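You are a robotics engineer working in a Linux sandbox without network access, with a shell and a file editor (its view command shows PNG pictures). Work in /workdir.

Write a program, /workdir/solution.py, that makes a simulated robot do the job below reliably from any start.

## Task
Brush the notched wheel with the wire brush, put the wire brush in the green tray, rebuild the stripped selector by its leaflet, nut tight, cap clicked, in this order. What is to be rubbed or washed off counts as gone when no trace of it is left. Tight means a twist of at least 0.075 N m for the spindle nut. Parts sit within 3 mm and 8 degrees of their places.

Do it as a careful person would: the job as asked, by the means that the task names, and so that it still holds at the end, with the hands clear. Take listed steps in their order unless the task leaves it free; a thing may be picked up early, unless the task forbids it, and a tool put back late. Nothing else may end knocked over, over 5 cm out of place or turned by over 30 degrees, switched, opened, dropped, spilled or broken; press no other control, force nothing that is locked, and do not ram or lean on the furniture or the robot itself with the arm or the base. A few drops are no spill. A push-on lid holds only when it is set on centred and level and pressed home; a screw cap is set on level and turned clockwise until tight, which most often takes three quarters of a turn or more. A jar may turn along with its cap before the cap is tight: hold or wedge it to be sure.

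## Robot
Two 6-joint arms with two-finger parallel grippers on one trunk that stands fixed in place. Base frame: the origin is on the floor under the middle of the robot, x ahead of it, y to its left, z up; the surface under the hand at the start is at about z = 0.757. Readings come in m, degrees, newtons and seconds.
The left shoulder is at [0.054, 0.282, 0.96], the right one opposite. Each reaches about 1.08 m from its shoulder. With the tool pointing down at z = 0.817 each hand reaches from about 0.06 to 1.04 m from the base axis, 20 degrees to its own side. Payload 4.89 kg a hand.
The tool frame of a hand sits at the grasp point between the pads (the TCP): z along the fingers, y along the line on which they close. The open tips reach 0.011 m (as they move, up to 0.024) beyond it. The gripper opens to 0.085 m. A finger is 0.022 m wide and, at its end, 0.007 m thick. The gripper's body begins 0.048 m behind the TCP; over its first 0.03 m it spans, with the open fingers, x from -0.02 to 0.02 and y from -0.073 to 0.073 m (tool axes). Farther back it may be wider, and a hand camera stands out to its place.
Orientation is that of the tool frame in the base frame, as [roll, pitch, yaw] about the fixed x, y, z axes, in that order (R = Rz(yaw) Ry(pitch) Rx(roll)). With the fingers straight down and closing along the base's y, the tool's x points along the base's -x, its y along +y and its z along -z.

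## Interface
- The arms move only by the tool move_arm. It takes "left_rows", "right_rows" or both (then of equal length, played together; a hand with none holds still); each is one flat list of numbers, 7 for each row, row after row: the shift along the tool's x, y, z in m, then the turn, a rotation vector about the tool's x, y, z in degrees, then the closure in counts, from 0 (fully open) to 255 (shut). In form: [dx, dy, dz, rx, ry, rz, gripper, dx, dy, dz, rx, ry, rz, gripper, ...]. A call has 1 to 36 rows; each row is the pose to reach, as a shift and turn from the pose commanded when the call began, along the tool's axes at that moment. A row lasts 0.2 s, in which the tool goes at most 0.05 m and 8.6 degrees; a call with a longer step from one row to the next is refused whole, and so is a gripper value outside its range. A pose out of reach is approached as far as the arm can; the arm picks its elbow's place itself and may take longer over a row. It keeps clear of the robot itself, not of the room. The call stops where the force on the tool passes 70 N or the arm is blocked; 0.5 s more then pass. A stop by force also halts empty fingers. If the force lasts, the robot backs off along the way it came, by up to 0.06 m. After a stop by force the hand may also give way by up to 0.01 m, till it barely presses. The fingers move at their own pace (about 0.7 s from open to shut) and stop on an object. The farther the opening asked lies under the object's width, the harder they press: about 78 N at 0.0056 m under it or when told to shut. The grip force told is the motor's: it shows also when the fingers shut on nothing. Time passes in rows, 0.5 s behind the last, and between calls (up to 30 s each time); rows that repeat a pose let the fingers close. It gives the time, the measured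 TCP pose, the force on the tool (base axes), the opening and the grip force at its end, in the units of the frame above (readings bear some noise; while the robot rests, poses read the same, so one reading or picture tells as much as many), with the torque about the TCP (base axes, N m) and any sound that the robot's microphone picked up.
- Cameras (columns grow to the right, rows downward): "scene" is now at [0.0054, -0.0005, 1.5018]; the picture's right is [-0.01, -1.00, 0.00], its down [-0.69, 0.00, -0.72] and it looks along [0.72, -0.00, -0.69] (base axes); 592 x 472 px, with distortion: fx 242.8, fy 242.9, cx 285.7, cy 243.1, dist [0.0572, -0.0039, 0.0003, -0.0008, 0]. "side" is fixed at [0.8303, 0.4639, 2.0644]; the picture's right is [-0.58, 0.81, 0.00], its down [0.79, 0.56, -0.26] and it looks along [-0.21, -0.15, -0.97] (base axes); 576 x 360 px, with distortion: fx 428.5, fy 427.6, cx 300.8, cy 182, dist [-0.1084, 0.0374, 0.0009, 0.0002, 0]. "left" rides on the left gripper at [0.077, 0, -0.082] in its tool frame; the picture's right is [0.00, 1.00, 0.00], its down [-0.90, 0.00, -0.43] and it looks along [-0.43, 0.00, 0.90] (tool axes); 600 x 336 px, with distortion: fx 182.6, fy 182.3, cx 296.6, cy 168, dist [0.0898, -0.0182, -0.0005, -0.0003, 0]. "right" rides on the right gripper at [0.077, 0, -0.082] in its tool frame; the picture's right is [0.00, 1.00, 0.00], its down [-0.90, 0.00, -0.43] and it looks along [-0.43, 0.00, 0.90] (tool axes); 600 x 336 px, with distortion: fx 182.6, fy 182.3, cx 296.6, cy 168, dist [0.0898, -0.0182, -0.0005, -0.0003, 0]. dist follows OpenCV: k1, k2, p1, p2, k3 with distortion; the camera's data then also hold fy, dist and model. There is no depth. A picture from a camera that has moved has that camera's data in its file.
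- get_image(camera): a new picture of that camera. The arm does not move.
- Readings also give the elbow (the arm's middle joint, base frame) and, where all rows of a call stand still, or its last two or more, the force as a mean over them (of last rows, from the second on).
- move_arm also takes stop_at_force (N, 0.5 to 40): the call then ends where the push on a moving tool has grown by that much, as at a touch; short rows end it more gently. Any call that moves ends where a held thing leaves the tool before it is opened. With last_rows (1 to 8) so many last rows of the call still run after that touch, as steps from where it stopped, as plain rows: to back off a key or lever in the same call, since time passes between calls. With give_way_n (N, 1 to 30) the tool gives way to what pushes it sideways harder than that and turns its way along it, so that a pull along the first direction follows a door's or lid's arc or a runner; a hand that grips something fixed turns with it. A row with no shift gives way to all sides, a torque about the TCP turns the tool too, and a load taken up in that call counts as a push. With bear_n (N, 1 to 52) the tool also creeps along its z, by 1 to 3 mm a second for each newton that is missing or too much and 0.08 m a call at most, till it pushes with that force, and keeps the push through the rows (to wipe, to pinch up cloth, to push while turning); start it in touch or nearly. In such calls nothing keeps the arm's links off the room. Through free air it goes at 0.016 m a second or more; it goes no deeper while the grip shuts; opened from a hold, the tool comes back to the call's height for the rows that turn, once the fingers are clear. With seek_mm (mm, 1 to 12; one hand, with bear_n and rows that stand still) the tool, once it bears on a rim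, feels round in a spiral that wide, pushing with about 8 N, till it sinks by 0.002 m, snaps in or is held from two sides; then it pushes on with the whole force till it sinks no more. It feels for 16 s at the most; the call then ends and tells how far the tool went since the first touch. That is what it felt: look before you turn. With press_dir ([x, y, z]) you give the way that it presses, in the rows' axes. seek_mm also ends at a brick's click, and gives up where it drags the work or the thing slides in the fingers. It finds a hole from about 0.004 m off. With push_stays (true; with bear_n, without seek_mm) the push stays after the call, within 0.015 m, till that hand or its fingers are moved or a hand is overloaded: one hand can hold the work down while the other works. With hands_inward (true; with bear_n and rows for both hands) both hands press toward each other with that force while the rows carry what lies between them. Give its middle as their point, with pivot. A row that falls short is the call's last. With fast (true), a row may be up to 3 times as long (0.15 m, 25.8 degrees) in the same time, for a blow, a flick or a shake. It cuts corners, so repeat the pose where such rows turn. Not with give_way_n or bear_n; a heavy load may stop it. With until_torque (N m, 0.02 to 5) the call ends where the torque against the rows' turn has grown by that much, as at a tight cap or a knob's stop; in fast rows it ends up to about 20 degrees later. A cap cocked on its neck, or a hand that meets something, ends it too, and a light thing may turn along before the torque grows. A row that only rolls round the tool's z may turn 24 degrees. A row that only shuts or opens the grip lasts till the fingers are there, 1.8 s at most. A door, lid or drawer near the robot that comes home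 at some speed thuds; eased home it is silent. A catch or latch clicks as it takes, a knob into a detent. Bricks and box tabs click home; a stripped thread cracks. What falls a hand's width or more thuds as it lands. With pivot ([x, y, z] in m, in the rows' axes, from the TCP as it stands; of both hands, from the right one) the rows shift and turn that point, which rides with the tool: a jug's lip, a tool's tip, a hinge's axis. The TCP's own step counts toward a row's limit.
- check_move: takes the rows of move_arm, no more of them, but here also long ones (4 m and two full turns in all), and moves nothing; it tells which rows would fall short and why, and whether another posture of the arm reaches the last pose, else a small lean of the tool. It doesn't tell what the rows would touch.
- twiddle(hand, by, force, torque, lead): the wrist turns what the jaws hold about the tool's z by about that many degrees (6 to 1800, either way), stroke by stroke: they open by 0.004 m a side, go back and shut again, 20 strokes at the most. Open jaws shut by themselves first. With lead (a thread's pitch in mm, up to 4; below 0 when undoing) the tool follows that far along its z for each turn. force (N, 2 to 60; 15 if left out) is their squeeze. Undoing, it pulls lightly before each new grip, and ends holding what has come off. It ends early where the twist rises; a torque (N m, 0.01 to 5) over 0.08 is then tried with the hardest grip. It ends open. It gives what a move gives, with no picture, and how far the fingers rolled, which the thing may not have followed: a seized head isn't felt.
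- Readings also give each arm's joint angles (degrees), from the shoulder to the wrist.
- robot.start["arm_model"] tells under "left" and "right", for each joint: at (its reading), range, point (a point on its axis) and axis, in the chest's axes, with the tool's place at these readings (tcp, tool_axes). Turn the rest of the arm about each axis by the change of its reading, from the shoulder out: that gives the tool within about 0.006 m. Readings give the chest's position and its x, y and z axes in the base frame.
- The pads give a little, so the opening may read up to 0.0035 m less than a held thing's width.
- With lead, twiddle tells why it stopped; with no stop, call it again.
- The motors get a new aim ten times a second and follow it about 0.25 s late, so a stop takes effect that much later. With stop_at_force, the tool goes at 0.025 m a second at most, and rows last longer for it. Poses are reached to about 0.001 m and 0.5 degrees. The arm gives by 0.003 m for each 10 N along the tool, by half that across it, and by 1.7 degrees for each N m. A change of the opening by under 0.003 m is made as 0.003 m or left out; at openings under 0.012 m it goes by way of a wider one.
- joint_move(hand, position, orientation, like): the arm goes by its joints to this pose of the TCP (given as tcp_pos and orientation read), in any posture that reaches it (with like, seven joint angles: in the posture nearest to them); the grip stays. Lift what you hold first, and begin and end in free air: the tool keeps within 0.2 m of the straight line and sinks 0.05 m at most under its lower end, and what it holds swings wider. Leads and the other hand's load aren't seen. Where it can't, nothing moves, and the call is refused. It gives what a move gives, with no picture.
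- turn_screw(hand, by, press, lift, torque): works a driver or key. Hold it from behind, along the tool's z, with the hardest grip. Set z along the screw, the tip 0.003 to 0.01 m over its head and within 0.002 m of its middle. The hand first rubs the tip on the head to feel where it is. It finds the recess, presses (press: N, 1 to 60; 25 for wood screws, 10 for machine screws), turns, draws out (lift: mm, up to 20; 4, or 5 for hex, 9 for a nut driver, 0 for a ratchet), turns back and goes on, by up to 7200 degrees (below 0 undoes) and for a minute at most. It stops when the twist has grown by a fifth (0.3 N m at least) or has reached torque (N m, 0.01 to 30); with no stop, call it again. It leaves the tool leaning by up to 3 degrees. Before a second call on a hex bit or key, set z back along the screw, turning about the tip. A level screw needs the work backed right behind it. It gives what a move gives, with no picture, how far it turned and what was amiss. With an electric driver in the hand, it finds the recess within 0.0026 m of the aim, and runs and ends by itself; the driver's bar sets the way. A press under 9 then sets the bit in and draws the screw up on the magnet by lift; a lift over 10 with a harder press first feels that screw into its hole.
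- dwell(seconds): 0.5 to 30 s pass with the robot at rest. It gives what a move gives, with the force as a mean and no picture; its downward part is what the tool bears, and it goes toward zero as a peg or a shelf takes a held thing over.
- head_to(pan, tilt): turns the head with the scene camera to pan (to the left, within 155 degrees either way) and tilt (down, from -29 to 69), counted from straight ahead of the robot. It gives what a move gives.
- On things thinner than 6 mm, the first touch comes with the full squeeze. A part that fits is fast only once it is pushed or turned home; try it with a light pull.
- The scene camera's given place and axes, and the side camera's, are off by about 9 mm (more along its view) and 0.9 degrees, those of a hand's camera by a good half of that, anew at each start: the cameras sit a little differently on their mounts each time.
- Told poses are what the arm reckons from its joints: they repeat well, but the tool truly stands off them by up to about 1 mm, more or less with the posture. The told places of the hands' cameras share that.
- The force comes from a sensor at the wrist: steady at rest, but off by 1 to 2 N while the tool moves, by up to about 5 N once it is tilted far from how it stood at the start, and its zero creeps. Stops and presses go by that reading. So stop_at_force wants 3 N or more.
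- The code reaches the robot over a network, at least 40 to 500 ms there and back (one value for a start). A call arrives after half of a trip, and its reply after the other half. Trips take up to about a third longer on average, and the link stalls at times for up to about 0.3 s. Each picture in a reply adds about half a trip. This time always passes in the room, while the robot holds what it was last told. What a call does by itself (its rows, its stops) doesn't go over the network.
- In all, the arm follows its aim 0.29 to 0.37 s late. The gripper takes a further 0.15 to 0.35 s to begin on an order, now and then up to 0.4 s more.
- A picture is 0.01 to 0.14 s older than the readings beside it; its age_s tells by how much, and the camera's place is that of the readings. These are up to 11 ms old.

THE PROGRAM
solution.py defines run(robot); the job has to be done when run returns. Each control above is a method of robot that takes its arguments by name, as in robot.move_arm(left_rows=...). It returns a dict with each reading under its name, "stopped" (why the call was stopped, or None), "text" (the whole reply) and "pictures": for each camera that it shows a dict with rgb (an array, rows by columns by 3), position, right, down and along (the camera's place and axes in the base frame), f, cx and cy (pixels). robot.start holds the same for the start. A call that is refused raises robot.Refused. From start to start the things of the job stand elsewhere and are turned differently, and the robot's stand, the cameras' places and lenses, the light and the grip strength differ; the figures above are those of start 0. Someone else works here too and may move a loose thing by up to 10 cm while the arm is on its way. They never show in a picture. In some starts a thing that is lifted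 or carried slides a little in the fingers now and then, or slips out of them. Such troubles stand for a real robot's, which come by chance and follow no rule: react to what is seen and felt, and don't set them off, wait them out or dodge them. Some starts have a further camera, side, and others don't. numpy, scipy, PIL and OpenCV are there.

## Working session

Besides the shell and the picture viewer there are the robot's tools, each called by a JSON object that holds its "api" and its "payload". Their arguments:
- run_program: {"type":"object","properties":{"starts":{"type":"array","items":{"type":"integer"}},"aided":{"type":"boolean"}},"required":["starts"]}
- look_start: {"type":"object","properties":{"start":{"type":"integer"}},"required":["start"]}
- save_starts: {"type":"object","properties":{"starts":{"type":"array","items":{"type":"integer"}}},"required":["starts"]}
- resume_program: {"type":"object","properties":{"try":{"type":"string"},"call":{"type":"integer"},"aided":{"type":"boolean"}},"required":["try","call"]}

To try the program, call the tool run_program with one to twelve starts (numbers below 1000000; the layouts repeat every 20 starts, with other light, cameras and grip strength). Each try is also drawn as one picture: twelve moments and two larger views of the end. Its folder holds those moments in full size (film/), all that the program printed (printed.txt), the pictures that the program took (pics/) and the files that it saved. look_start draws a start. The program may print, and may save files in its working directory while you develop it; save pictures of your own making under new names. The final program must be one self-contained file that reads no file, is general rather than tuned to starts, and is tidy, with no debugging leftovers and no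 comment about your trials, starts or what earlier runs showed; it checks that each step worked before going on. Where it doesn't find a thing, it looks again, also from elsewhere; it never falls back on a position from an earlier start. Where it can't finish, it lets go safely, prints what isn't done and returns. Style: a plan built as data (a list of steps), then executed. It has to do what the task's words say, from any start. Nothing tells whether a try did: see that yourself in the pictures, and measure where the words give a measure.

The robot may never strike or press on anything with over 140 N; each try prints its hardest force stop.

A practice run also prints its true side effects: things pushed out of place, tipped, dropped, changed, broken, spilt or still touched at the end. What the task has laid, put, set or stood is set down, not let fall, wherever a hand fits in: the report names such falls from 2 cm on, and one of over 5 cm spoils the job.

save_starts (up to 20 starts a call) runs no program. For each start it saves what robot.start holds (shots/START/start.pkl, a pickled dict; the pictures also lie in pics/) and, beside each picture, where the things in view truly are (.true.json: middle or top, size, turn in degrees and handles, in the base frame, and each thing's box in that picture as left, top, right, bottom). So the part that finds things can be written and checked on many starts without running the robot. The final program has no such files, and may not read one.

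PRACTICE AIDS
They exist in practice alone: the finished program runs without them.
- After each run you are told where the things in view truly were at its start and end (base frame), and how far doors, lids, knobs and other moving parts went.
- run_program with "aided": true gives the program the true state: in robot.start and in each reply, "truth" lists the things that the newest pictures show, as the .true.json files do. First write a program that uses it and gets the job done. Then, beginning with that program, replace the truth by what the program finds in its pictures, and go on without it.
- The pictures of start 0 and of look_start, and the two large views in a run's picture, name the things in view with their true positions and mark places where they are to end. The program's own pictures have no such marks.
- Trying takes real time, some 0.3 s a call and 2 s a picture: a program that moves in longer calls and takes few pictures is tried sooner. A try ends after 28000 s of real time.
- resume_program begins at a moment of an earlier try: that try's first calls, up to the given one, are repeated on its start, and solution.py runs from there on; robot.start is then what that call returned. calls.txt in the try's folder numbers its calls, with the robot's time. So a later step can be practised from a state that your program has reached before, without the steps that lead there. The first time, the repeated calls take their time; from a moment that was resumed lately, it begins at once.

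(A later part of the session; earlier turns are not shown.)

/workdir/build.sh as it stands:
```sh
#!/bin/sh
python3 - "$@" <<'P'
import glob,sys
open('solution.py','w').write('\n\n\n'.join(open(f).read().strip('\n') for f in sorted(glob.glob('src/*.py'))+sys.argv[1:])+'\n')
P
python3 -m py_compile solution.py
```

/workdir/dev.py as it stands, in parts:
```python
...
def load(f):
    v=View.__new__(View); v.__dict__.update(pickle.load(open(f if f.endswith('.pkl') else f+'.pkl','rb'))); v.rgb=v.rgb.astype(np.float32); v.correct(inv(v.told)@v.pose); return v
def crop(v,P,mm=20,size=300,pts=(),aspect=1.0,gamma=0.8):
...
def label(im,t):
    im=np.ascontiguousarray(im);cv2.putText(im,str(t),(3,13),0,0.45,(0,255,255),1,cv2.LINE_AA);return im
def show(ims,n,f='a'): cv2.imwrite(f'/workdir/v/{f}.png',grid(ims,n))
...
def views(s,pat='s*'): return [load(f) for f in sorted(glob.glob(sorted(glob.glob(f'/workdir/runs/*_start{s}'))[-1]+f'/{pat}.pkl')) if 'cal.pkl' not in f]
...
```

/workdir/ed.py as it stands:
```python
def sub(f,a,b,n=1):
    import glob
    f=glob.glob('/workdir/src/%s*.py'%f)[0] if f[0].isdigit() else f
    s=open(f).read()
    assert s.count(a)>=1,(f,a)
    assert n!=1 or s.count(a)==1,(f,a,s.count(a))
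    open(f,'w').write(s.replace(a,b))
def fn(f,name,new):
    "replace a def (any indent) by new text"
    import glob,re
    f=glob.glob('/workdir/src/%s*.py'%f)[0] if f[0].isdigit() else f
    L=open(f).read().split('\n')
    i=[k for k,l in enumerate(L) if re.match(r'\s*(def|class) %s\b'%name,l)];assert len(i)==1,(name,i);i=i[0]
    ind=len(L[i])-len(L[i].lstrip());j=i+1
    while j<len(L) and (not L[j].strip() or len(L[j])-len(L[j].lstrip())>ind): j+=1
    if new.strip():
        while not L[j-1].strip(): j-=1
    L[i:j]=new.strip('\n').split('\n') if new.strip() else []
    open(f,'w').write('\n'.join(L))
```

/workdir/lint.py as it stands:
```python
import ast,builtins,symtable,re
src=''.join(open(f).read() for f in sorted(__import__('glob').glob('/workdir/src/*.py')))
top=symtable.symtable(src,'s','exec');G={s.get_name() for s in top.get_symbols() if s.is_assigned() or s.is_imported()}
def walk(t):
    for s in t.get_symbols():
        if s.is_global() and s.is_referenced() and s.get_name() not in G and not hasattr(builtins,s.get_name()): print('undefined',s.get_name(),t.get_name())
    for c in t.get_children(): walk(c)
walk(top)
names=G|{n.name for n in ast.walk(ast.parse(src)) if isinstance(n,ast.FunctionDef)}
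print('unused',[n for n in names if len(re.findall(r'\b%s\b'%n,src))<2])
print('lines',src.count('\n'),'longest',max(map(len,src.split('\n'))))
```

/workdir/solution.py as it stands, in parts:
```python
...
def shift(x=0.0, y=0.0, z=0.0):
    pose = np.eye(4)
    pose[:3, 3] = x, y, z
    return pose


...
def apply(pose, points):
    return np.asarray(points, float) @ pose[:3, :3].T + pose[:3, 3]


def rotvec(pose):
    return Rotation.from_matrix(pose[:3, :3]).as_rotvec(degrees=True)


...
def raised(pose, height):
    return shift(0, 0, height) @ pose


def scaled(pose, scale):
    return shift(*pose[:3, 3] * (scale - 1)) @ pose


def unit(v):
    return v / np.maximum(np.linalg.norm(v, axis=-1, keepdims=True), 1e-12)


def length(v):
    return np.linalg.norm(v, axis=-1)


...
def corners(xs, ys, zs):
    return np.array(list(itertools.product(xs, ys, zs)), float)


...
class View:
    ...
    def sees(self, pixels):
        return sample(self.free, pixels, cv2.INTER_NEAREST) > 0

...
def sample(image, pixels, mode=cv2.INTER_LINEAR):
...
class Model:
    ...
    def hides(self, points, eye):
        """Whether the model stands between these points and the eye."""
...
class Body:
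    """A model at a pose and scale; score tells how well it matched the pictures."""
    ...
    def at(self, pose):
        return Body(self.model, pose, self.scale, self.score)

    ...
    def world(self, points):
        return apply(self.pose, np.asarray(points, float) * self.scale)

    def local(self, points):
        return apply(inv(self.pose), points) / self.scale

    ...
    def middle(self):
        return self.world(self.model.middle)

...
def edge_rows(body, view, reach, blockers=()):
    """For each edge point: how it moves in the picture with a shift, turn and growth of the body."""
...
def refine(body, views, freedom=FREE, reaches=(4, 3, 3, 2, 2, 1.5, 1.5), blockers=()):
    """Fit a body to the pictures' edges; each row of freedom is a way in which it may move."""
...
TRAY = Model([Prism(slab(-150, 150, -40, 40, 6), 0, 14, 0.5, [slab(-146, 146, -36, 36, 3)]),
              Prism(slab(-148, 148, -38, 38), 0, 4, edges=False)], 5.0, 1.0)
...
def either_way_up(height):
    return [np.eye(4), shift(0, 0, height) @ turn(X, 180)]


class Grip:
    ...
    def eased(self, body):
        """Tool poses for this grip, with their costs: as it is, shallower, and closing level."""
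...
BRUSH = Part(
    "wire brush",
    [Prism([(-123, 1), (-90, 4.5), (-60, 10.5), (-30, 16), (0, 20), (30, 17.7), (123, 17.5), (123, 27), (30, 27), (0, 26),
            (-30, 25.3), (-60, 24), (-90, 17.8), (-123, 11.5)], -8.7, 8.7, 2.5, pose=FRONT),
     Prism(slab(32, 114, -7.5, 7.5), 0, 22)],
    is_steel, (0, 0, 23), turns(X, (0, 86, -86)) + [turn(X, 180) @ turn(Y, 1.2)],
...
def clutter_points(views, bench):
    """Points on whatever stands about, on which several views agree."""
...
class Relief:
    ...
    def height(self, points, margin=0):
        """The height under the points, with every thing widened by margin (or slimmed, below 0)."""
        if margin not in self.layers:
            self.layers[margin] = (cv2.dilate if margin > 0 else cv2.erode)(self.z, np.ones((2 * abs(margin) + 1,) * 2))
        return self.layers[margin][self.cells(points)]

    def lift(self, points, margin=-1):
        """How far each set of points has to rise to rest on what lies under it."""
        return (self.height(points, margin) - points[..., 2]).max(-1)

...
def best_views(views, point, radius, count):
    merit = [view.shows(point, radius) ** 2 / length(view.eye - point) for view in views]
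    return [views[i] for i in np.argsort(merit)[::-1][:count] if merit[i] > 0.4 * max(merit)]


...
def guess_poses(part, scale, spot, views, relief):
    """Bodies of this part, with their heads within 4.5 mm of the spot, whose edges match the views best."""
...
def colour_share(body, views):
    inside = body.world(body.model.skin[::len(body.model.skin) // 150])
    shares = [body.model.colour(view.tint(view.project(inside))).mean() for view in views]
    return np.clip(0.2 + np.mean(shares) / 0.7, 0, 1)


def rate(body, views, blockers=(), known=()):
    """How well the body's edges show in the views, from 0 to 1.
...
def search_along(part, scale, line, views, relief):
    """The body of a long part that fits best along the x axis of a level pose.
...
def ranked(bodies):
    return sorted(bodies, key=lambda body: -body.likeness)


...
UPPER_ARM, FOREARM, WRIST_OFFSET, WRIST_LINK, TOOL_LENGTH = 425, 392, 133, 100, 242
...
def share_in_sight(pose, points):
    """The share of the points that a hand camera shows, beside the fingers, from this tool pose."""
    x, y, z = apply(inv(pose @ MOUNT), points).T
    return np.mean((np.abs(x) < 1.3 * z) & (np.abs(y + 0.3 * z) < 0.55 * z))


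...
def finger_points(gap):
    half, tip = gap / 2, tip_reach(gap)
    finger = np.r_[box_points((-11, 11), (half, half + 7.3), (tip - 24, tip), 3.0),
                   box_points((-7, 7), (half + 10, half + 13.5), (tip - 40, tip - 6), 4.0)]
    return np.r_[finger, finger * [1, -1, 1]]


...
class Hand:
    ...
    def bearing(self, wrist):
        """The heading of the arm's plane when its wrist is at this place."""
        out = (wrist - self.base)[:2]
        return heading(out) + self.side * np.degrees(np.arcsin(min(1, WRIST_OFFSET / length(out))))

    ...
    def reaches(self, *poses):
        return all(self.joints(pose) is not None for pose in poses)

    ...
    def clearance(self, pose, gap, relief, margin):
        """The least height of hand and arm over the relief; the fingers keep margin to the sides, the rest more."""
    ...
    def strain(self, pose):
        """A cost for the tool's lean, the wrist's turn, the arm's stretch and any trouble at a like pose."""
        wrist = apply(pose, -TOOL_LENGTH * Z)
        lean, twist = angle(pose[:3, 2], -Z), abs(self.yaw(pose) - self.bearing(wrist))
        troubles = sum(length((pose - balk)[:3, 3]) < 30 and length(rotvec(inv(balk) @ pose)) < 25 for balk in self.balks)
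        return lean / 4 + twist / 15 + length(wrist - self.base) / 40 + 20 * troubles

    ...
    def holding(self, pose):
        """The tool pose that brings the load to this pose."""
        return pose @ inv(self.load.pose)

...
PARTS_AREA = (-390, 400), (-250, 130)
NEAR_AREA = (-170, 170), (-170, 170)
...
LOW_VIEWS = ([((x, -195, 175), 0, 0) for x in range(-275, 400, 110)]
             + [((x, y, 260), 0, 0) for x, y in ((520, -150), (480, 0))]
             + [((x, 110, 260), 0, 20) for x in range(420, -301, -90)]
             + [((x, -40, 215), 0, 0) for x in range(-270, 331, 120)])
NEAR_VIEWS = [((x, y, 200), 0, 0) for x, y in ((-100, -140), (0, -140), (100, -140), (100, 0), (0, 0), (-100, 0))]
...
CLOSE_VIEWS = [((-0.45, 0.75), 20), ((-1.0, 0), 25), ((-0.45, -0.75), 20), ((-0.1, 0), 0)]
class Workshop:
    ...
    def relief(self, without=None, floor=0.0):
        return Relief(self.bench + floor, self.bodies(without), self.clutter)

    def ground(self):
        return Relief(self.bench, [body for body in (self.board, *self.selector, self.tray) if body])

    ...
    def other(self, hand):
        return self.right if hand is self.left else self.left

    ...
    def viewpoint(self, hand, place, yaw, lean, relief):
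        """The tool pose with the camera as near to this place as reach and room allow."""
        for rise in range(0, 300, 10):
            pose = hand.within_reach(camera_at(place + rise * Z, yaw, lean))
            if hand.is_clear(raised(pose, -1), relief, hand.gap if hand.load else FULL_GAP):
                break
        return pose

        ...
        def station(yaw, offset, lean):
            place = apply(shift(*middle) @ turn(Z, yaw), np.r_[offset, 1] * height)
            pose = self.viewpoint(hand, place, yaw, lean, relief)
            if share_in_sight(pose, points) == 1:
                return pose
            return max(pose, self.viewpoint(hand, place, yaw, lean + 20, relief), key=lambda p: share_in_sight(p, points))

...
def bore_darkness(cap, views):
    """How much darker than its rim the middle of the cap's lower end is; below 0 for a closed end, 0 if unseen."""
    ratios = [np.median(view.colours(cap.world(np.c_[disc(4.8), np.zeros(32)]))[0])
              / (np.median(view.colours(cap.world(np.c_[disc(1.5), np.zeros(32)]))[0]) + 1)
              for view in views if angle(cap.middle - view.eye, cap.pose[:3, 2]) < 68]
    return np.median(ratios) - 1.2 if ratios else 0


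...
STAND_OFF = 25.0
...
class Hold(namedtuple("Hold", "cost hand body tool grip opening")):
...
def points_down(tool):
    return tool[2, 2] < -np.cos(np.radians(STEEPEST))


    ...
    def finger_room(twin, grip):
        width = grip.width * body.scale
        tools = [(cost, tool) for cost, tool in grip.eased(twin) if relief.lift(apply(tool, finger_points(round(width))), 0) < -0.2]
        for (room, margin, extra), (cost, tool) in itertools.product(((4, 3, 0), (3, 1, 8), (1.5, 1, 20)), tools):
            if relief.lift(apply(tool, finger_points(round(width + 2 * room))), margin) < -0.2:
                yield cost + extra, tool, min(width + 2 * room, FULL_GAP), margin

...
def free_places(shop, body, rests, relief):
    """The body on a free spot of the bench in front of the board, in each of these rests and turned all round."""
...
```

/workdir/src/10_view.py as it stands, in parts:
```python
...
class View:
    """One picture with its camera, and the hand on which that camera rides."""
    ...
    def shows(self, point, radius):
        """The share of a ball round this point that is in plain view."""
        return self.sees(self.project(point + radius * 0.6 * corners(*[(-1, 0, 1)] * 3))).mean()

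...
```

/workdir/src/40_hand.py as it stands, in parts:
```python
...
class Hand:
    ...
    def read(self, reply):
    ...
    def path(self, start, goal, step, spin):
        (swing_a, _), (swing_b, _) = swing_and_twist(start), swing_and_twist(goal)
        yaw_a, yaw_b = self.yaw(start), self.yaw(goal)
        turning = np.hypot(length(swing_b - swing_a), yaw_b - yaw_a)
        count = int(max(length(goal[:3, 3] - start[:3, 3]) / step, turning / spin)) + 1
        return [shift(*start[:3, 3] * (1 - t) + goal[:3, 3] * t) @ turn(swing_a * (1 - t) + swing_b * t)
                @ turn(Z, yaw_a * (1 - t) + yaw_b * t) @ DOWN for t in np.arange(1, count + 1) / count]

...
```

```bash
cd /workdir && cat > t.py <<'E'
from ed import sub
sub('20',"""                rows += [(*p, *t, *n, *face, self.fillet, 1) for p, t, n in zip(core, unit(sides)[index], normals[index])]
""","""                rows += [(*p, *t, *n, *face, self.fillet, 1)
                         for p, t, n in zip(core, unit(sides)[index], normals[index])]
""")
sub('20','''"""The score against the least that a real thing earns; small, flat or long models match by chance more easily."""''','''"""The score against the least that a real thing earns; small, flat or long models match more by chance."""''')
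sub('20',"""        return self.score / (0.13 + 0.8 / np.sqrt(min(radius, 55)) + 0.08 * (radius > 100) - np.clip(height - 35, 0, 30) / 300)
""","""        least = 0.13 + 0.8 / np.sqrt(min(radius, 55)) + 0.08 * (radius > 100) - np.clip(height - 35, 0, 30) / 300
        return self.score / least
""")
sub('20',"""            keep[keep] = ~other.model.hides(other.local(world[keep] + unit(view.eye - world[keep])), other.local(view.eye))
""","""            nearer = world[keep] + unit(view.eye - world[keep])
            keep[keep] = ~other.model.hides(other.local(nearer), other.local(view.eye))
""")
sub('20',"""        rows, offsets, trust, _ = (np.concatenate(c) for c in zip(*(edge_rows(body, v, reach, blockers) for v in views)))
""","""        rows, offsets, trust, _ = map(np.concatenate, zip(*(edge_rows(body, v, reach, blockers) for v in views)))
""")
sub('27',"""(123, 17.5), (123, 27), (30, 27), (0, 26),
            (-30, 25.3)""","""(123, 17.5), (123, 27), (30, 27),
            (0, 26), (-30, 25.3)""")
sub('27',"""in ((0, 18, 9, 100, 0), (180, 18, 3, 0, 0), (15, 18.8, 9, 60, 25), (-15, 18.8, 9, 60, 25))""","""in ((0, 18, 9, 100, 0), (180, 18, 3, 0, 0),
                                            (15, 18.8, 9, 60, 25), (-15, 18.8, 9, 60, 25))""")
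sub('32',"""        beyond = np.where(view.sees(pixels), length(sample(cloud, pixels / 2, cv2.INTER_NEAREST) - view.eye) / distance, 0)
""","""        shown = sample(cloud, pixels / 2, cv2.INTER_NEAREST)
        beyond = np.where(view.sees(pixels), length(shown - view.eye) / distance, 0)
""")
sub('34',"""        return tuple(np.clip(points[..., i] - self.CORNER[i] + 0.5, 0, self.SHAPE[i] - 1).astype(np.int32) for i in (0, 1))
""","""        return tuple(np.clip(points[..., i] - self.CORNER[i] + 0.5, 0, self.SHAPE[i] - 1).astype(np.int32)
                     for i in (0, 1))
""")
sub('34',"""            self.layers[margin] = (cv2.dilate if margin > 0 else cv2.erode)(self.z, np.ones((2 * abs(margin) + 1,) * 2))
""","""            kernel = np.ones((2 * abs(margin) + 1,) * 2)
            self.layers[margin] = (cv2.dilate if margin > 0 else cv2.erode)(self.z, kernel)
""")
sub('34',"""    heads = ((squares[square] + lifts[square, lie, None] * Z)[:, None] + corners((-0.75, 0.75), (-0.75, 0.75), [0])).reshape(-1, 3)
""","""    heads = squares[square] + lifts[square, lie, None] * Z
    heads = (heads[:, None] + corners((-0.75, 0.75), (-0.75, 0.75), [0])).reshape(-1, 3)
""")
sub('34',"""                weight[((np.abs((apart * across).sum(2)) < 1.5) & (length(apart) < 6) & (np.abs(normals @ across.T) > 0.94)).any(1)] = 0
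""","""                close = (np.abs((apart * across).sum(2)) < 1.5) & (length(apart) < 6)
                weight[(close & (np.abs(normals @ across.T) > 0.94)).any(1)] = 0
""")
sub('34',"""    blockers = [body for body in relief.bodies if body.model.hides(body.local(guess.feelers + Z), body.local(views[0].eye)).any()]
""","""    blockers = [body for body in relief.bodies
                if body.model.hides(body.local(guess.feelers + Z), body.local(views[0].eye)).any()]
""")
sub('34',"""    body.score = rate(body, views, blockers) * colour_share(body, views) * min(0.3 + shown, 1) / (1 + (afloat / 4) ** 2)
""","""    credible = colour_share(body, views) * min(0.3 + shown, 1) / (1 + (afloat / 4) ** 2)
    body.score = rate(body, views, blockers) * credible
""")
sub('34',"""    guesses = [ranked(guess for spot in spots for guess in guess_poses(part, scale, spot, views, relief)) for part in parts]
""","""    guesses = [ranked(guess for spot in spots for guess in guess_poses(part, scale, spot, views, relief))
               for part in parts]
""")
sub('40',"""        return wrist, knuckle, end, self.base + along * line + np.sqrt(UPPER_ARM ** 2 - along ** 2) * np.cross(line, normal)
""","""        elbow = self.base + along * line + np.sqrt(UPPER_ARM ** 2 - along ** 2) * np.cross(line, normal)
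        return wrist, knuckle, end, elbow
""")
sub('40',"""        troubles = sum(length((pose - balk)[:3, 3]) < 30 and length(rotvec(inv(balk) @ pose)) < 25 for balk in self.balks)
""","""        troubles = sum(length((pose - balk)[:3, 3]) < 30 and length(rotvec(inv(balk) @ pose)) < 25
                       for balk in self.balks)
""")
sub('50',"""            return max(pose, self.viewpoint(hand, place, yaw, lean + 20, relief), key=lambda p: share_in_sight(p, points))
""","""            leaning = self.viewpoint(hand, place, yaw, lean + 20, relief)
            return max(pose, leaning, key=lambda pose: share_in_sight(pose, points))
""")
sub('50',"""        rounds = [(yaw, [station(yaw, *view) for view in CLOSE_VIEWS]) for yaw in hand.bearing(middle) + np.arange(-135, 136, 45)]
""","""        yaws = hand.bearing(middle) + np.arange(-135, 136, 45)
        rounds = [(yaw, [station(yaw, *view) for view in CLOSE_VIEWS]) for yaw in yaws]
""")
sub('55',"""        trays = [refine(Body(TRAY, pose @ shift(slide, 0, -6), shop.scale), views, np.diag([8, 8, 0, 0, 0, 3, 0]), (8, 6, 4, 3, 2, 2))
                 for slide in range(-24, 25, 8)]
""","""        trays = [Body(TRAY, pose @ shift(slide, 0, -6), shop.scale) for slide in range(-24, 25, 8)]
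        trays = [refine(tray, views, np.diag([8, 8, 0, 0, 0, 3, 0]), (8, 6, 4, 3, 2, 2)) for tray in trays]
""")
sub('55',"""    shop.clutter = np.vstack([clutter_points([v for v in views if v.hand is hand], shop.bench + 60) for hand in shop.hands])
""","""    shop.clutter = np.vstack([clutter_points([view for view in views if view.hand is hand], shop.bench + 60)
                              for hand in shop.hands])
""")
sub('55',"""    for over in (0, 25):
        outside = np.abs(body.local(shop.clutter - over * Z) - body.model.middle) - (body.model.high - body.model.middle)
""","""    middle, high = body.model.middle, body.model.high
    for over in (0, 25):
        outside = np.abs(body.local(shop.clutter - over * Z) - middle) - (high - middle)
""")
sub('55',"""    cloud = cloud[in_reach & (cloud[:, 2] > ground.height(cloud, 4) + 6) & (shop.board.local(cloud)[:, 0] > PARTS_AREA[0][0])]
""","""    stands_out = cloud[:, 2] > ground.height(cloud, 4) + 6
    cloud = cloud[in_reach & stands_out & (shop.board.local(cloud)[:, 0] > PARTS_AREA[0][0])]
""")
sub('55',"""    guesses = [search_along(BRUSH, shop.scale, line, best_views(views, line[:3, 3], 100, 3), ground) for line in lines[:4]]
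""","""    guesses = [search_along(BRUSH, shop.scale, line, best_views(views, line[:3, 3], 100, 3), ground)
               for line in lines[:4]]
""")
sub('55',"""        best = max((best.at(best.pose @ scaled(way, best.scale)) for way in either_way_up(10)), key=lambda cap: bore_darkness(cap, views))
""","""        caps = (best.at(best.pose @ scaled(way, best.scale)) for way in either_way_up(10))
        best = max(caps, key=lambda cap: bore_darkness(cap, views))
""")
sub('55',"""        frame, stations, area = {"near": (place, NEAR_VIEWS, NEAR_AREA), "board": (shop.board.pose, LOW_VIEWS, PARTS_AREA),
""","""        frame, stations, area = {"near": (place, NEAR_VIEWS, NEAR_AREA),
                                 "board": (shop.board.pose, LOW_VIEWS, PARTS_AREA),
""")
sub('55',"""    return length(seen.middle - body.middle) < 2.3 + body.model.radius / 30 and rate(seen, [view], blockers) > 0.4 * body.score
""","""    return (length(seen.middle - body.middle) < 2.3 + body.model.radius / 30
            and rate(seen, [view], blockers) > 0.4 * body.score)
""")
sub('60',"""        tools = [(cost, tool) for cost, tool in grip.eased(twin) if relief.lift(apply(tool, finger_points(round(width))), 0) < -0.2]
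""","""        tools = [(cost, tool) for cost, tool in grip.eased(twin)
                 if relief.lift(apply(tool, finger_points(round(width))), 0) < -0.2]
""")
sub('60',"""    holds = []
    for twin, grip in itertools.product([body.at(body.pose @ scaled(t, body.scale)) for t in twins or body.model.twins], grips):
        if not points_down(twin.pose @ grip.attitude):
            continue
        for (cost, tool, opening, margin), hand in itertools.product(sorted(finger_room(twin, grip), key=cost_of)[:1], hands):
            later = [] if seat is None else [raised(grip.tool(twin.at(seat)), height) for height in (0, 70)]
            if hand.reaches(raised(tool, STAND_OFF), *later) and all(
                    hand.clearance(tool @ shift(0, 0, -back), opening, relief, margin) > 0.2 for back in (0, 8, STAND_OFF)):
""","""    holds, twins = [], [body.at(body.pose @ scaled(twin, body.scale)) for twin in twins or body.model.twins]
    for twin, grip in itertools.product(twins, grips):
        if not points_down(twin.pose @ grip.attitude):
            continue
        roomiest = sorted(finger_room(twin, grip), key=cost_of)[:1]
        for (cost, tool, opening, margin), hand in itertools.product(roomiest, hands):
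            later = [] if seat is None else [raised(grip.tool(twin.at(seat)), height) for height in (0, 70)]
            room = (hand.clearance(tool @ shift(0, 0, -back), opening, relief, margin) for back in (0, 8, STAND_OFF))
            if hand.reaches(raised(tool, STAND_OFF), *later) and all(height > 0.2 for height in room):
""")
sub('60',"""            placed = body.at(shift(*apply(shop.front, (back, aside, 0)) - [*turned.middle[:2], turned.foot]) @ turned.pose)
""","""            spot = apply(shop.front, (back, aside, 0))
            placed = body.at(shift(*spot - [*turned.middle[:2], turned.foot]) @ turned.pose)
""")
sub('60',"""    pairs = [(hold.cost + cost + hold.hand.strain(tool), hold, pose, tool) for hold, cost, pose, tool in pairs if points_down(tool)]
""","""    pairs = [(hold.cost + cost + hold.hand.strain(tool), hold, pose, tool)
             for hold, cost, pose, tool in pairs if points_down(tool)]
""")
sub('60',"""                    plans.append((hold.cost + giver.strain(tools[0]) + taker.strain(tools[1]) + abs(yaw), hold, taking, pose))
""","""                    cost = hold.cost + giver.strain(tools[0]) + taker.strain(tools[1]) + abs(yaw)
                    plans.append((cost, hold, taking, pose))
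""")
sub('60',"""            poses = [placed.pose for placed in free_places(shop, body, [rest], relief) if points_down(hand.holding(placed.pose))
                     and hand.clearance(hand.holding(placed.pose), hand.gap + 7, relief, 1) > -10]
""","""            poses = [placed.pose for placed in free_places(shop, body, [rest], relief)]
            poses = [pose for pose in poses if points_down(hand.holding(pose))
                     and hand.clearance(hand.holding(pose), hand.gap + 7, relief, 1) > -10]
""")
sub('80',"""    is_there = any(body.model is part and length((body.pose - shop.housing.pose @ seat)[:3, 3]) < 1 for body in shop.fitted)
""","""    is_there = any(body.model is part and length((body.pose - shop.housing.pose @ seat)[:3, 3]) < 1
                   for body in shop.fitted)
""")
E
PYTHONPATH=. python3 t.py && ./build.sh && python3 lint.py; grep -n "#" solution.py | grep -v -- "# -----"; grep -n "truth\|open(\|pickle\|LOG" solution.py; df -h /workdir | tail -1
```

```text
unused []
lines 2453 longest 120
577:# Each is drawn as it sits in the selector: x to the right, y to the back, z up.
872:# Levels of a body's likeness.
1380:# Heights over the bench that are kept free, for things that may have come to lie or stand there unnoticed.
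1385:# Camera places (in the frame of the board), with the tool's yaw and lean.
1395:# Camera offsets from a thing, as shares of the camera's height over it, with the tool's lean.
2325:        # It was felt to go home, and it lies nowhere else.
/dev/vda        252G   18G   64G  22% /
```

```bash
cd /workdir && rm -rf bak/src041 && cp -r src bak/src041; free -m | head -2
```

```text
               total        used        free      shared  buff/cache   available
Mem:            3984         390        3546          13         342        3594
```

{"api": "run_program", "payload": {"starts": [200,201,202,203,204,205]}}

```text
start 200: the program ran to its end; ended at 1948 s after 908 calls; force stops 0; side effects: none; picture: runs/041_start200/film.png
truly, at the start (base frame, m): wire brush middle [0.933, -0.044, 0.772], turned 99.0 degrees; notched wheel middle [0.73, 0.054, 0.783], turned 92.0 degrees; green tray top [0.682, -0.328, 0.761], turned -81.0 degrees; shift arm middle [0.591, 0.217, 0.776], turned 29.0 degrees; selector spindle middle [0.74, -0.026, 0.799], turned -88.0 degrees; lever spring middle [0.659, 0.444, 0.773], turned 132.0 degrees; detent lever middle [0.75, 0.412, 0.772], turned -177.0 degrees; brass shoe middle [0.598, 0.114, 0.771], turned 14.0 degrees; cable adjuster middle [0.63, -0.026, 0.772], turned 2.0 degrees; cable adjuster middle [0.632, -0.09, 0.772], turned 2.0 degrees; spindle nut middle [0.658, 0.345, 0.771], turned 174.0 degrees; black pivot cap middle [0.731, 0.367, 0.771], turned 23.0 degrees; green tray middle [0.682, -0.328, 0.764], turned -81.0 degrees; selector housing middle [0.723, 0.183, 0.811], turned -88.0 degrees; selector parts board middle [0.677, 0.171, 0.771], turned -88.0 degrees
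truly, at the end (base frame, m): wire brush middle [0.682, -0.329, 0.776], turned 100.0 degrees; notched wheel middle [0.722, 0.183, 0.841], turned -88.0 degrees; green tray top [0.682, -0.328, 0.761], turned -81.0 degrees; shift arm middle [0.7, 0.183, 0.801], turned -88.0 degrees; selector spindle middle [0.722, 0.183, 0.824], turned -88.0 degrees; lever spring middle [0.746, 0.228, 0.835], turned -178.0 degrees; detent lever middle [0.734, 0.227, 0.841], turned -86.0 degrees; brass shoe middle [0.674, 0.182, 0.805], turned 90.0 degrees; cable adjuster middle [0.755, 0.122, 0.836], turned 1.0 degrees; cable adjuster middle [0.733, 0.122, 0.836], turned 1.0 degrees; spindle nut middle [0.722, 0.183, 0.854], turned 164.0 degrees; black pivot cap middle [0.746, 0.228, 0.856], turned 21.0 degrees; piston middle [0.615, -0.541, 0.787], turned -58.0 degrees; stator plate middle [0.603, -0.627, 0.767], turned -78.0 degrees
truly, parts that move: roller lever turns from 0 (shut) to 18 (open) degrees: 0 at the start, 0 to 0 on the way, 0 at the end; selector wheel turns from -36 (shut) to 36 (open) degrees: 0 at the start, 0 to 0 on the way, 0 at the end; degreaser spray trigger turns from 0 (shut) to 20 (open) degrees: -0 at the start, -0 to -0 on the way, -0 at the end; lever roller turns from 0 (shut) to 360 (open) degrees: 0.1 at the start, 0.1 to 0.1 on the way, 0.1 at the end
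All steps are done.

start 201: the program ran to its end; ended at 1953 s after 1026 calls; force stops 0; side effects: none; picture: runs/041_start201/film.png
truly, at the start (base frame, m): wire brush middle [0.915, -0.22, 0.78], turned 59.0 degrees; notched wheel middle [0.773, -0.078, 0.791], turned 81.0 degrees; green tray top [0.685, -0.463, 0.769], turned -92.0 degrees; shift arm middle [0.643, -0.042, 0.783], turned -79.0 degrees; selector spindle middle [0.767, -0.157, 0.806], turned -99.0 degrees; lever spring middle [0.873, 0.13, 0.772], turned 13.0 degrees; detent lever middle [0.79, 0.376, 0.771], turned 3.0 degrees; brass shoe middle [0.702, 0.086, 0.779], turned -58.0 degrees; cable adjuster middle [0.661, -0.135, 0.78], turned -9.0 degrees; cable adjuster middle [0.651, -0.198, 0.78], turned -9.0 degrees; spindle nut middle [0.832, 0.187, 0.779], turned 10.0 degrees; black pivot cap middle [0.795, 0.25, 0.779], turned -45.0 degrees; green tray middle [0.685, -0.463, 0.772], turned -92.0 degrees; selector parts board middle [0.745, 0.046, 0.779], turned -99.0 degrees; selector housing middle [0.791, 0.048, 0.818], turned -99.0 degrees
truly, at the end (base frame, m): wire brush middle [0.686, -0.462, 0.784], turned -92.0 degrees; notched wheel middle [0.79, 0.048, 0.847], turned -100.0 degrees; green tray top [0.685, -0.463, 0.769], turned -92.0 degrees; shift arm middle [0.769, 0.052, 0.808], turned -100.0 degrees; detent lever middle [0.811, 0.088, 0.848], turned -98.0 degrees; brass shoe middle [0.743, 0.057, 0.812], turned -100.0 degrees; cable adjuster middle [0.789, -0.013, 0.843], turned -10.0 degrees; cable adjuster middle [0.81, -0.017, 0.843], turned -11.0 degrees; spindle nut middle [0.79, 0.048, 0.86], turned -173.0 degrees; black pivot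 cap middle [0.822, 0.087, 0.862], turned -45.0 degrees; piston middle [0.545, -0.641, 0.794], turned -69.0 degrees; stator plate middle [0.517, -0.723, 0.775], turned -89.0 degrees; green tray middle [0.685, -0.463, 0.772], turned -92.0 degrees
truly, parts that move: roller lever turns from 0 (shut) to 18 (open) degrees: 0.1 at the start, 0.1 to 0.1 on the way, 0.1 at the end; selector wheel turns from -36 (shut) to 36 (open) degrees: 0 at the start, 0 to 0 on the way, 0 at the end; lever roller turns from 0 (shut) to 360 (open) degrees: 0.2 at the start, 0.2 to 0.2 on the way, 0.2 at the end; degreaser spray trigger turns from 0 (shut) to 20 (open) degrees: -0 at the start, -0 to -0 on the way, -0 at the end
slide in the shift arm: the shift arm slipped from the fingers
put on the brass shoe: the brass shoe slipped from the fingers
All steps are done.

start 202: the program ran to its end; ended at 1802 s after 880 calls; force stops 0; side effects: none; picture: runs/041_start202/film.png
truly, at the start (base frame, m): wire brush middle [0.889, -0.198, 0.771], turned 148.0 degrees; notched wheel middle [0.672, 0.014, 0.782], turned 84.0 degrees; green tray top [0.608, -0.346, 0.761], turned -79.0 degrees; shift arm middle [0.574, 0.184, 0.775], turned -50.0 degrees; selector spindle middle [0.67, -0.064, 0.797], turned -96.0 degrees; lever spring middle [0.519, 0.012, 0.763], turned -20.0 degrees; detent lever middle [0.753, 0.313, 0.771], turned 158.0 degrees; brass shoe middle [0.561, 0.441, 0.762], turned 166.0 degrees; cable adjuster middle [0.565, -0.048, 0.771], turned -6.0 degrees; cable adjuster middle [0.558, -0.11, 0.771], turned -6.0 degrees; spindle nut middle [0.658, 0.292, 0.77], turned 146.0 degrees; black pivot cap middle [0.643, 0.373, 0.77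], turned 65.0 degrees; selector housing middle [0.684, 0.139, 0.809], turned -96.0 degrees; selector parts board middle [0.639, 0.134, 0.77], turned -96.0 degrees; green tray middle [0.608, -0.346, 0.763], turned -79.0 degrees
truly, at the end (base frame, m): wire brush middle [0.607, -0.346, 0.775], turned -79.0 degrees; notched wheel middle [0.682, 0.138, 0.837], turned -98.0 degrees; green tray top [0.608, -0.346, 0.761], turned -79.0 degrees; shift arm middle [0.662, 0.141, 0.799], turned -97.0 degrees; selector spindle middle [0.683, 0.139, 0.821], turned -98.0 degrees; lever spring middle [0.713, 0.178, 0.832], turned 51.0 degrees; detent lever middle [0.701, 0.179, 0.838], turned -96.0 degrees; brass shoe middle [0.636, 0.144, 0.803], turned 82.0 degrees; cable adjuster middle [0.685, 0.078, 0.833], turned -7.0 degrees; cable adjuster middle [0.706, 0.075, 0.833], turned -8.0 degrees; spindle nut middle [0.683, 0.138, 0.85], turned 55.0 degrees; black pivot cap middle [0.713, 0.178, 0.852], turned 43.0 degrees; piston middle [0.47, -0.562, 0.786], turned -66.0 degrees; stator plate middle [0.445, -0.644, 0.767], turned -86.0 degrees; degreaser spray trigger middle [0.795, -0.775, 0.982], turned to -0.0 degrees (shut 0.0, open 20.0); green tray middle [0.608, -0.346, 0.763], turned -79.0 degrees
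truly, parts that move: degreaser spray trigger turns from 0 (shut) to 20 (open) degrees: -0 at the start, -0 to -0 on the way, -0 at the end; roller lever turns from 0 (shut) to 18 (open) degrees: 0.1 at the start, 0.1 to 0.1 on the way, 0.1 at the end; selector wheel turns from -36 (shut) to 36 (open) degrees: 0 at the start, 0 to 0 on the way, 0 at the end; lever roller turns from 0 (shut) to 360 (open) degrees: 0.2 at the start, 0.2 to 0.2 on the way, 0.2 at the end
All steps are done.

start 203: the program ran to its end; ended at 1840 s after 929 calls; force stops 0; side effects: none; picture: runs/041_start203/film.png
truly, at the start (base frame, m): wire brush middle [0.929, -0.037, 0.771], turned 17.0 degrees; notched wheel middle [0.735, 0.131, 0.782], turned 90.0 degrees; green tray top [0.693, -0.242, 0.761], turned -77.0 degrees; shift arm middle [0.582, 0.364, 0.769], turned -174.0 degrees; selector spindle middle [0.742, 0.055, 0.797], turned -90.0 degrees; lever spring middle [0.797, 0.45, 0.764], turned -85.0 degrees; detent lever middle [0.579, 0.24, 0.765], turned -159.0 degrees; brass shoe middle [0.63, 0.26, 0.771], turned 89.0 degrees; cable adjuster middle [0.638, 0.06, 0.771], turned 0.0 degrees; cable adjuster middle [0.637, -0.001, 0.771], turned 0.0 degrees; spindle nut middle [0.671, 0.335, 0.77], turned 129.0 degrees; black pivot cap middle [0.691, 0.421, 0.771], turned -155.0 degrees; green tray middle [0.693, -0.242, 0.764], turned -77.0 degrees; selector housing middle [0.734, 0.254, 0.809], turned -90.0 degrees; piston middle [0.599, -0.465, 0.787], turned -60.0 degrees; selector parts board middle [0.69, 0.245, 0.771], turned -90.0 degrees
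truly, at the end (base frame, m): wire brush middle [0.693, -0.243, 0.775], turned -77.0 degrees; notched wheel middle [0.728, 0.254, 0.836], turned -91.0 degrees; green tray top [0.693, -0.242, 0.761], turned -77.0 degrees; shift arm middle [0.707, 0.255, 0.799], turned -91.0 degrees; lever spring middle [0.753, 0.296, 0.831], turned -33.0 degrees; detent lever middle [0.742, 0.296, 0.837], turned -88.0 degrees; brass shoe middle [0.682, 0.255, 0.803], turned 88.0 degrees; cable adjuster middle [0.758, 0.196, 0.832], turned -1.0 degrees; cable adjuster middle [0.737, 0.196, 0.832], turned -2.0 degrees; black pivot cap middle [0.753, 0.296, 0.851], turned -164.0 degrees; piston middle [0.599, -0.465, 0.787], turned -60.0 degrees; stator plate middle [0.584, -0.55, 0.767], turned -80.0 degrees; grease tin lid middle [0.518, -0.795, 0.805], turned -90.0 degrees
truly, parts that move: roller lever turns from 0 (shut) to 18 (open) degrees: 0 at the start, 0 to 0 on the way, 0 at the end; selector wheel turns from -36 (shut) to 36 (open) degrees: 0 at the start, 0 to 0 on the way, 0 at the end; degreaser spray trigger turns from 0 (shut) to 20 (open) degrees: -0 at the start, -0 to -0 on the way, -0 at the end; lever roller turns from 0 (shut) to 360 (open) degrees: 0 at the start, 0 to 0 on the way, 0 at the end
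All steps are done.

start 204: the program ran to its end; ended at 1480 s after 825 calls; force stops 0; side effects: none; picture: runs/041_start204/film.png
truly, at the start (base frame, m): wire brush middle [1.028, -0.02, 0.78], turned -151.0 degrees; notched wheel middle [0.751, 0.076, 0.79], turned 103.0 degrees; green tray top [0.818, -0.356, 0.769], turned -78.0 degrees; shift arm middle [0.616, 0.059, 0.783], turned -102.0 degrees; selector spindle middle [0.774, 0.003, 0.805], turned -77.0 degrees; lever spring middle [0.537, 0.295, 0.772], turned -75.0 degrees; detent lever middle [0.518, 0.36, 0.771], turned 66.0 degrees; brass shoe middle [0.677, 0.328, 0.779], turned 158.0 degrees; cable adjuster middle [0.671, -0.015, 0.779], turned 13.0 degrees; cable adjuster middle [0.684, -0.075, 0.779], turned 13.0 degrees; spindle nut middle [0.652, 0.289, 0.779], turned 124.0 degrees; black pivot cap middle [0.588, 0.32, 0.779], turned 55.0 degrees; green tray middle [0.818, -0.356, 0.772], turned -78.0 degrees; piston middle [0.749, -0.535, 0.797], turned -47.0 degrees; selector housing middle [0.722, 0.196, 0.817], turned -77.0 degrees; selector parts board middle [0.681, 0.177, 0.779], turned -77.0 degrees
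truly, at the end (base frame, m): wire brush middle [0.817, -0.356, 0.784], turned 101.0 degrees; notched wheel middle [0.721, 0.195, 0.845], turned -79.0 degrees; green tray top [0.818, -0.356, 0.77], turned -78.0 degrees; shift arm middle [0.701, 0.191, 0.807], turned -77.0 degrees; selector spindle middle [0.721, 0.196, 0.829], turned -79.0 degrees; lever spring middle [0.736, 0.242, 0.839], turned -19.0 degrees; detent lever middle [0.725, 0.239, 0.845], turned -79.0 degrees; brass shoe middle [0.676, 0.185, 0.811], turned 104.0 degrees; cable adjuster middle [0.763, 0.144, 0.84], turned 12.0 degrees; cable adjuster middle [0.742, 0.14, 0.84], turned 12.0 degrees; spindle nut middle [0.721, 0.196, 0.858], turned -10.0 degrees; black pivot cap middle [0.736, 0.242, 0.859], turned 66.0 degrees; gear selector leaflet middle [0.558, 0.804, 0.89], turned -80.0 degrees; piston middle [0.749, -0.535, 0.797], turned -47.0 degrees
truly, parts that move: roller lever turns from 0 (shut) to 18 (open) degrees: 0 at the start, 0 to 0 on the way, 0 at the end; selector wheel turns from -36 (shut) to 36 (open) degrees: 0 at the start, 0 to 0 on the way, 0 at the end; lever roller turns from 0 (shut) to 360 (open) degrees: 0.1 at the start, 0.1 to 0.1 on the way, 0.1 at the end
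All steps are done.

start 205: the program ran to its end; ended at 2315 s after 1222 calls; force stops 0; side effects: none; picture: runs/041_start205/film.png
truly, at the start (base frame, m): wire brush middle [0.866, -0.458, 0.778], turned 141.0 degrees; notched wheel middle [0.732, -0.193, 0.789], turned 78.0 degrees; green tray top [0.608, -0.547, 0.768], turned -99.0 degrees; shift arm middle [0.64, -0.132, 0.782], turned 73.0 degrees; selector spindle middle [0.723, -0.267, 0.803], turned -102.0 degrees; lever spring middle [0.848, 0.213, 0.771], turned 177.0 degrees; detent lever middle [0.751, 0.233, 0.77], turned 111.0 degrees; brass shoe middle [0.808, 0.092, 0.778], turned -76.0 degrees; cable adjuster middle [0.624, -0.242, 0.778], turned -12.0 degrees; cable adjuster middle [0.612, -0.3, 0.778], turned -12.0 degrees; spindle nut middle [0.758, 0.084, 0.777], turned 136.0 degrees; black pivot cap middle [0.784, 0.134, 0.778], turned -44.0 degrees; green tray middle [0.608, -0.547, 0.771], turned -99.0 degrees; selector parts board middle [0.712, -0.075, 0.778], turned -102.0 degrees; selector housing middle [0.756, -0.075, 0.815], turned -102.0 degrees; piston middle [0.475, -0.751, 0.795], turned -72.0 degrees
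truly, at the end (base frame, m): wire brush middle [0.609, -0.547, 0.782], turned 81.0 degrees; notched wheel middle [0.754, -0.075, 0.842], turned -104.0 degrees; green tray top [0.608, -0.547, 0.768], turned -99.0 degrees; shift arm middle [0.735, -0.071, 0.805], turned -103.0 degrees; selector spindle middle [0.755, -0.075, 0.826], turned -104.0 degrees; lever spring middle [0.787, -0.04, 0.836], turned 161.0 degrees; detent lever middle [0.777, -0.038, 0.842], turned -105.0 degrees; brass shoe middle [0.711, -0.065, 0.809], turned -105.0 degrees; cable adjuster middle [0.77, -0.138, 0.837], turned -14.0 degrees; cable adjuster middle [0.751, -0.133, 0.837], turned -13.0 degrees; spindle nut middle [0.755, -0.075, 0.854], turned -93.0 degrees; black pivot cap middle [0.787, -0.04, 0.856], turned -42.0 degrees; green tray middle [0.608, -0.547, 0.771], turned -99.0 degrees; piston middle [0.475, -0.751, 0.795], turned -72.0 degrees
truly, parts that move: roller lever turns from 0 (shut) to 18 (open) degrees: 0 at the start, 0 to 0 on the way, 0 at the end; selector wheel turns from -36 (shut) to 36 (open) degrees: 0 at the start, 0 to 0 on the way, 0 at the end; degreaser spray trigger turns from 0 (shut) to 20 (open) degrees: -0 at the start, -0 to -0 on the way, -0 at the end; lever roller turns from 0 (shut) to 360 (open) degrees: 0 at the start, 0 to 0 on the way, 0 at the end
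put on the detent lever: the detent lever slipped from the fingers
put on the detent lever: the detent lever slipped from the fingers
All steps are done.
```

```bash
cd /workdir; ls runs/041_start203 runs/041_start203/film; ls runs/041_start203/pics | tail -32; tail -5 runs/041_start203/calls.txt | cut -c1-200; cmp solution.py runs/041_start203/solution.py
```

```text
runs/041_start203:
calls.txt
film
film.png
pics
printed.txt
solution.py

runs/041_start203/film:
00_0s.png
01_53s.png
02_99s.png
03_161s.png
04_263s.png
05_423s.png
06_586s.png
07_849s.png
08_994s.png
09_1323s.png
10_1545s.png
11_1840s.png
935_right.json
935_right.png
938_right.json
938_right.png
940_right.json
940_right.png
942_right.json
942_right.png
944_right.json
944_right.png
946_right.json
946_right.png
952_right.json
952_right.png
955_right.json
955_right.png
964_right.json
964_right.png
966_right.json
966_right.png
968_right.json
968_right.png
970_right.json
970_right.png
983_right.json
983_right.png
985_right.json
985_right.png
987_right.json
987_right.png
989_right.json
989_right.png
925 1832.4 s get_image
926 1834.4 s move_arm
927 1834.6 s get_image
928 1838.7 s move_arm
929 1839.7 s move_arm
```

View /workdir/runs/041_start203/film.png

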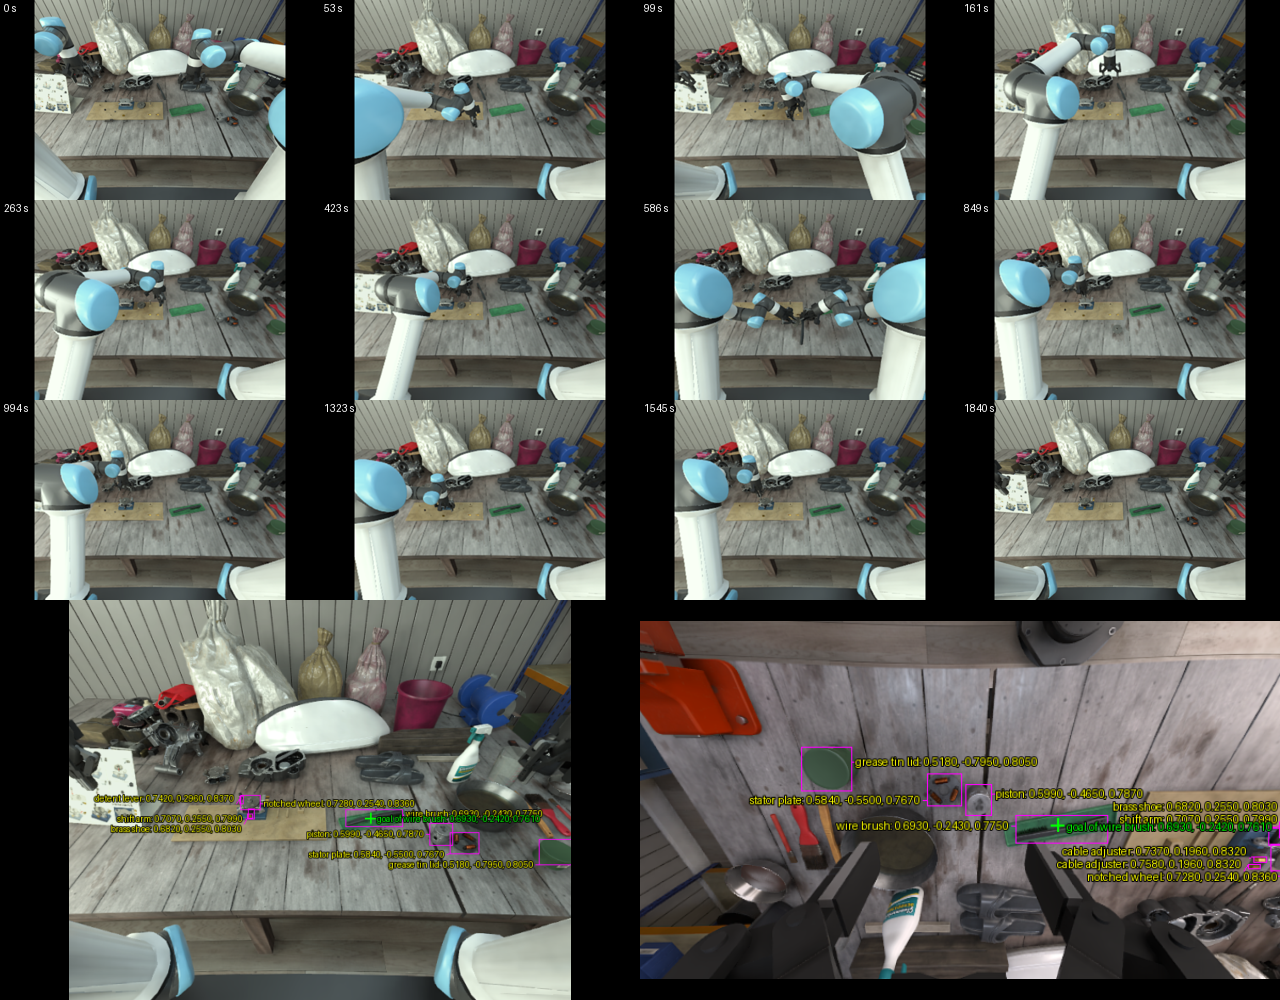

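```bash
cd /workdir && cat runs/041_start203/printed.txt | cut -c1-300; cat runs/041_start203/pics/989_right.json | tr -d ' \n' | cut -c1-500; echo; grep -n "twiddle\|torque\|snap" runs/041_start203/calls.txt | cut -c1-250 | head -20; cat moved.py
```

```text
All steps are done.
{"position":[0.6739,-0.2466,0.9677],"right":[-0.0593,0.9982,-0.0087],"down":[0.9003,0.0572,0.4316],"along":[0.4313,0.0178,-0.902],"f":182.6,"cx":296.6,"cy":168.0,"fy":182.3,"dist":[0.0898,-0.0182,-0.0005,-0.0003,0],"model":"radial","age_s":0.04}

545:545 1087.5 s twiddle
546:546 1138.8 s twiddle
547:547 1189.5 s twiddle
548:548 1203.2 s twiddle
import glob,pickle,sys,numpy as np
K={'wire brush','notched wheel','shift arm','selector spindle','lever spring','detent lever','brass shoe','cable adjuster','spindle nut','black pivot cap'}
for d in sorted(glob.glob('/workdir/runs/%s*'%sys.argv[1])):
    seen={};o=[]
    for f in sorted(glob.glob(d+'/p*.pkl')):
        T=[t for t in pickle.load(open(f,'rb')).get('truth') or [] if 'centre' in t and 'size' in t and t['name'] not in K]
        for t in T:
            k=(t['name'],tuple(t['size']));c=np.array(t['centre'])*1000;L=seen.setdefault(t['name'],[])
            if L:
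                dd=[np.linalg.norm(c-x) for x in L];i=int(np.argmin(dd))
                if dd[i]<1.5: continue
                if dd[i]<105 and sum(u['name']==t['name'] for u in T)==1: o.append('%s %s %.0f'%(f[-8:-4],t['name'],dd[i]))
            L.append(c)
    print(d[-11:],'; '.join(o))
```

```bash
cd /workdir && cat > fin.py <<'E'
# fin.py RUNPREFIX start x y z [start x y z ...] : close-ups of the finished selector (wheel's true end place, mm)
exec(open('dev.py').read())
from PIL import Image
a=sys.argv[2:];ims=[]
for i in range(0,len(a),4):
    d='runs/%s_start%s/pics/'%(sys.argv[1],a[i]);P=np.array(a[i+1:i+4],float);vs=[]
    for f in sorted(glob.glob(d+'*.json'),key=lambda f:-int(os.path.basename(f).split('_')[0])):
        j=json.load(open(f))
        if 'position' not in j or length(np.array(j['position'])*1000-P)>260: continue
        j['rgb']=np.array(Image.open(f[:-4]+'png').convert('RGB'));v=View(j)
        if v.shows(P,50)==1: vs.append(v)
        if len(vs)==60: break
    left=min(vs[12:],key=lambda v:length(v.eye-P-[-50,100,70]))
    ims+=[label(crop(vs[0],P,75,310),a[i]),crop(vs[2],P,75,310),crop(left,P+[0,30,0],32,310)]
show(ims,6)
E
python3 fin.py 041 200 722 183 841 201 790 48 847 202 682 138 837 203 728 254 836 204 721 195 845 205 754 -75 842
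```

```text
(no output)
```

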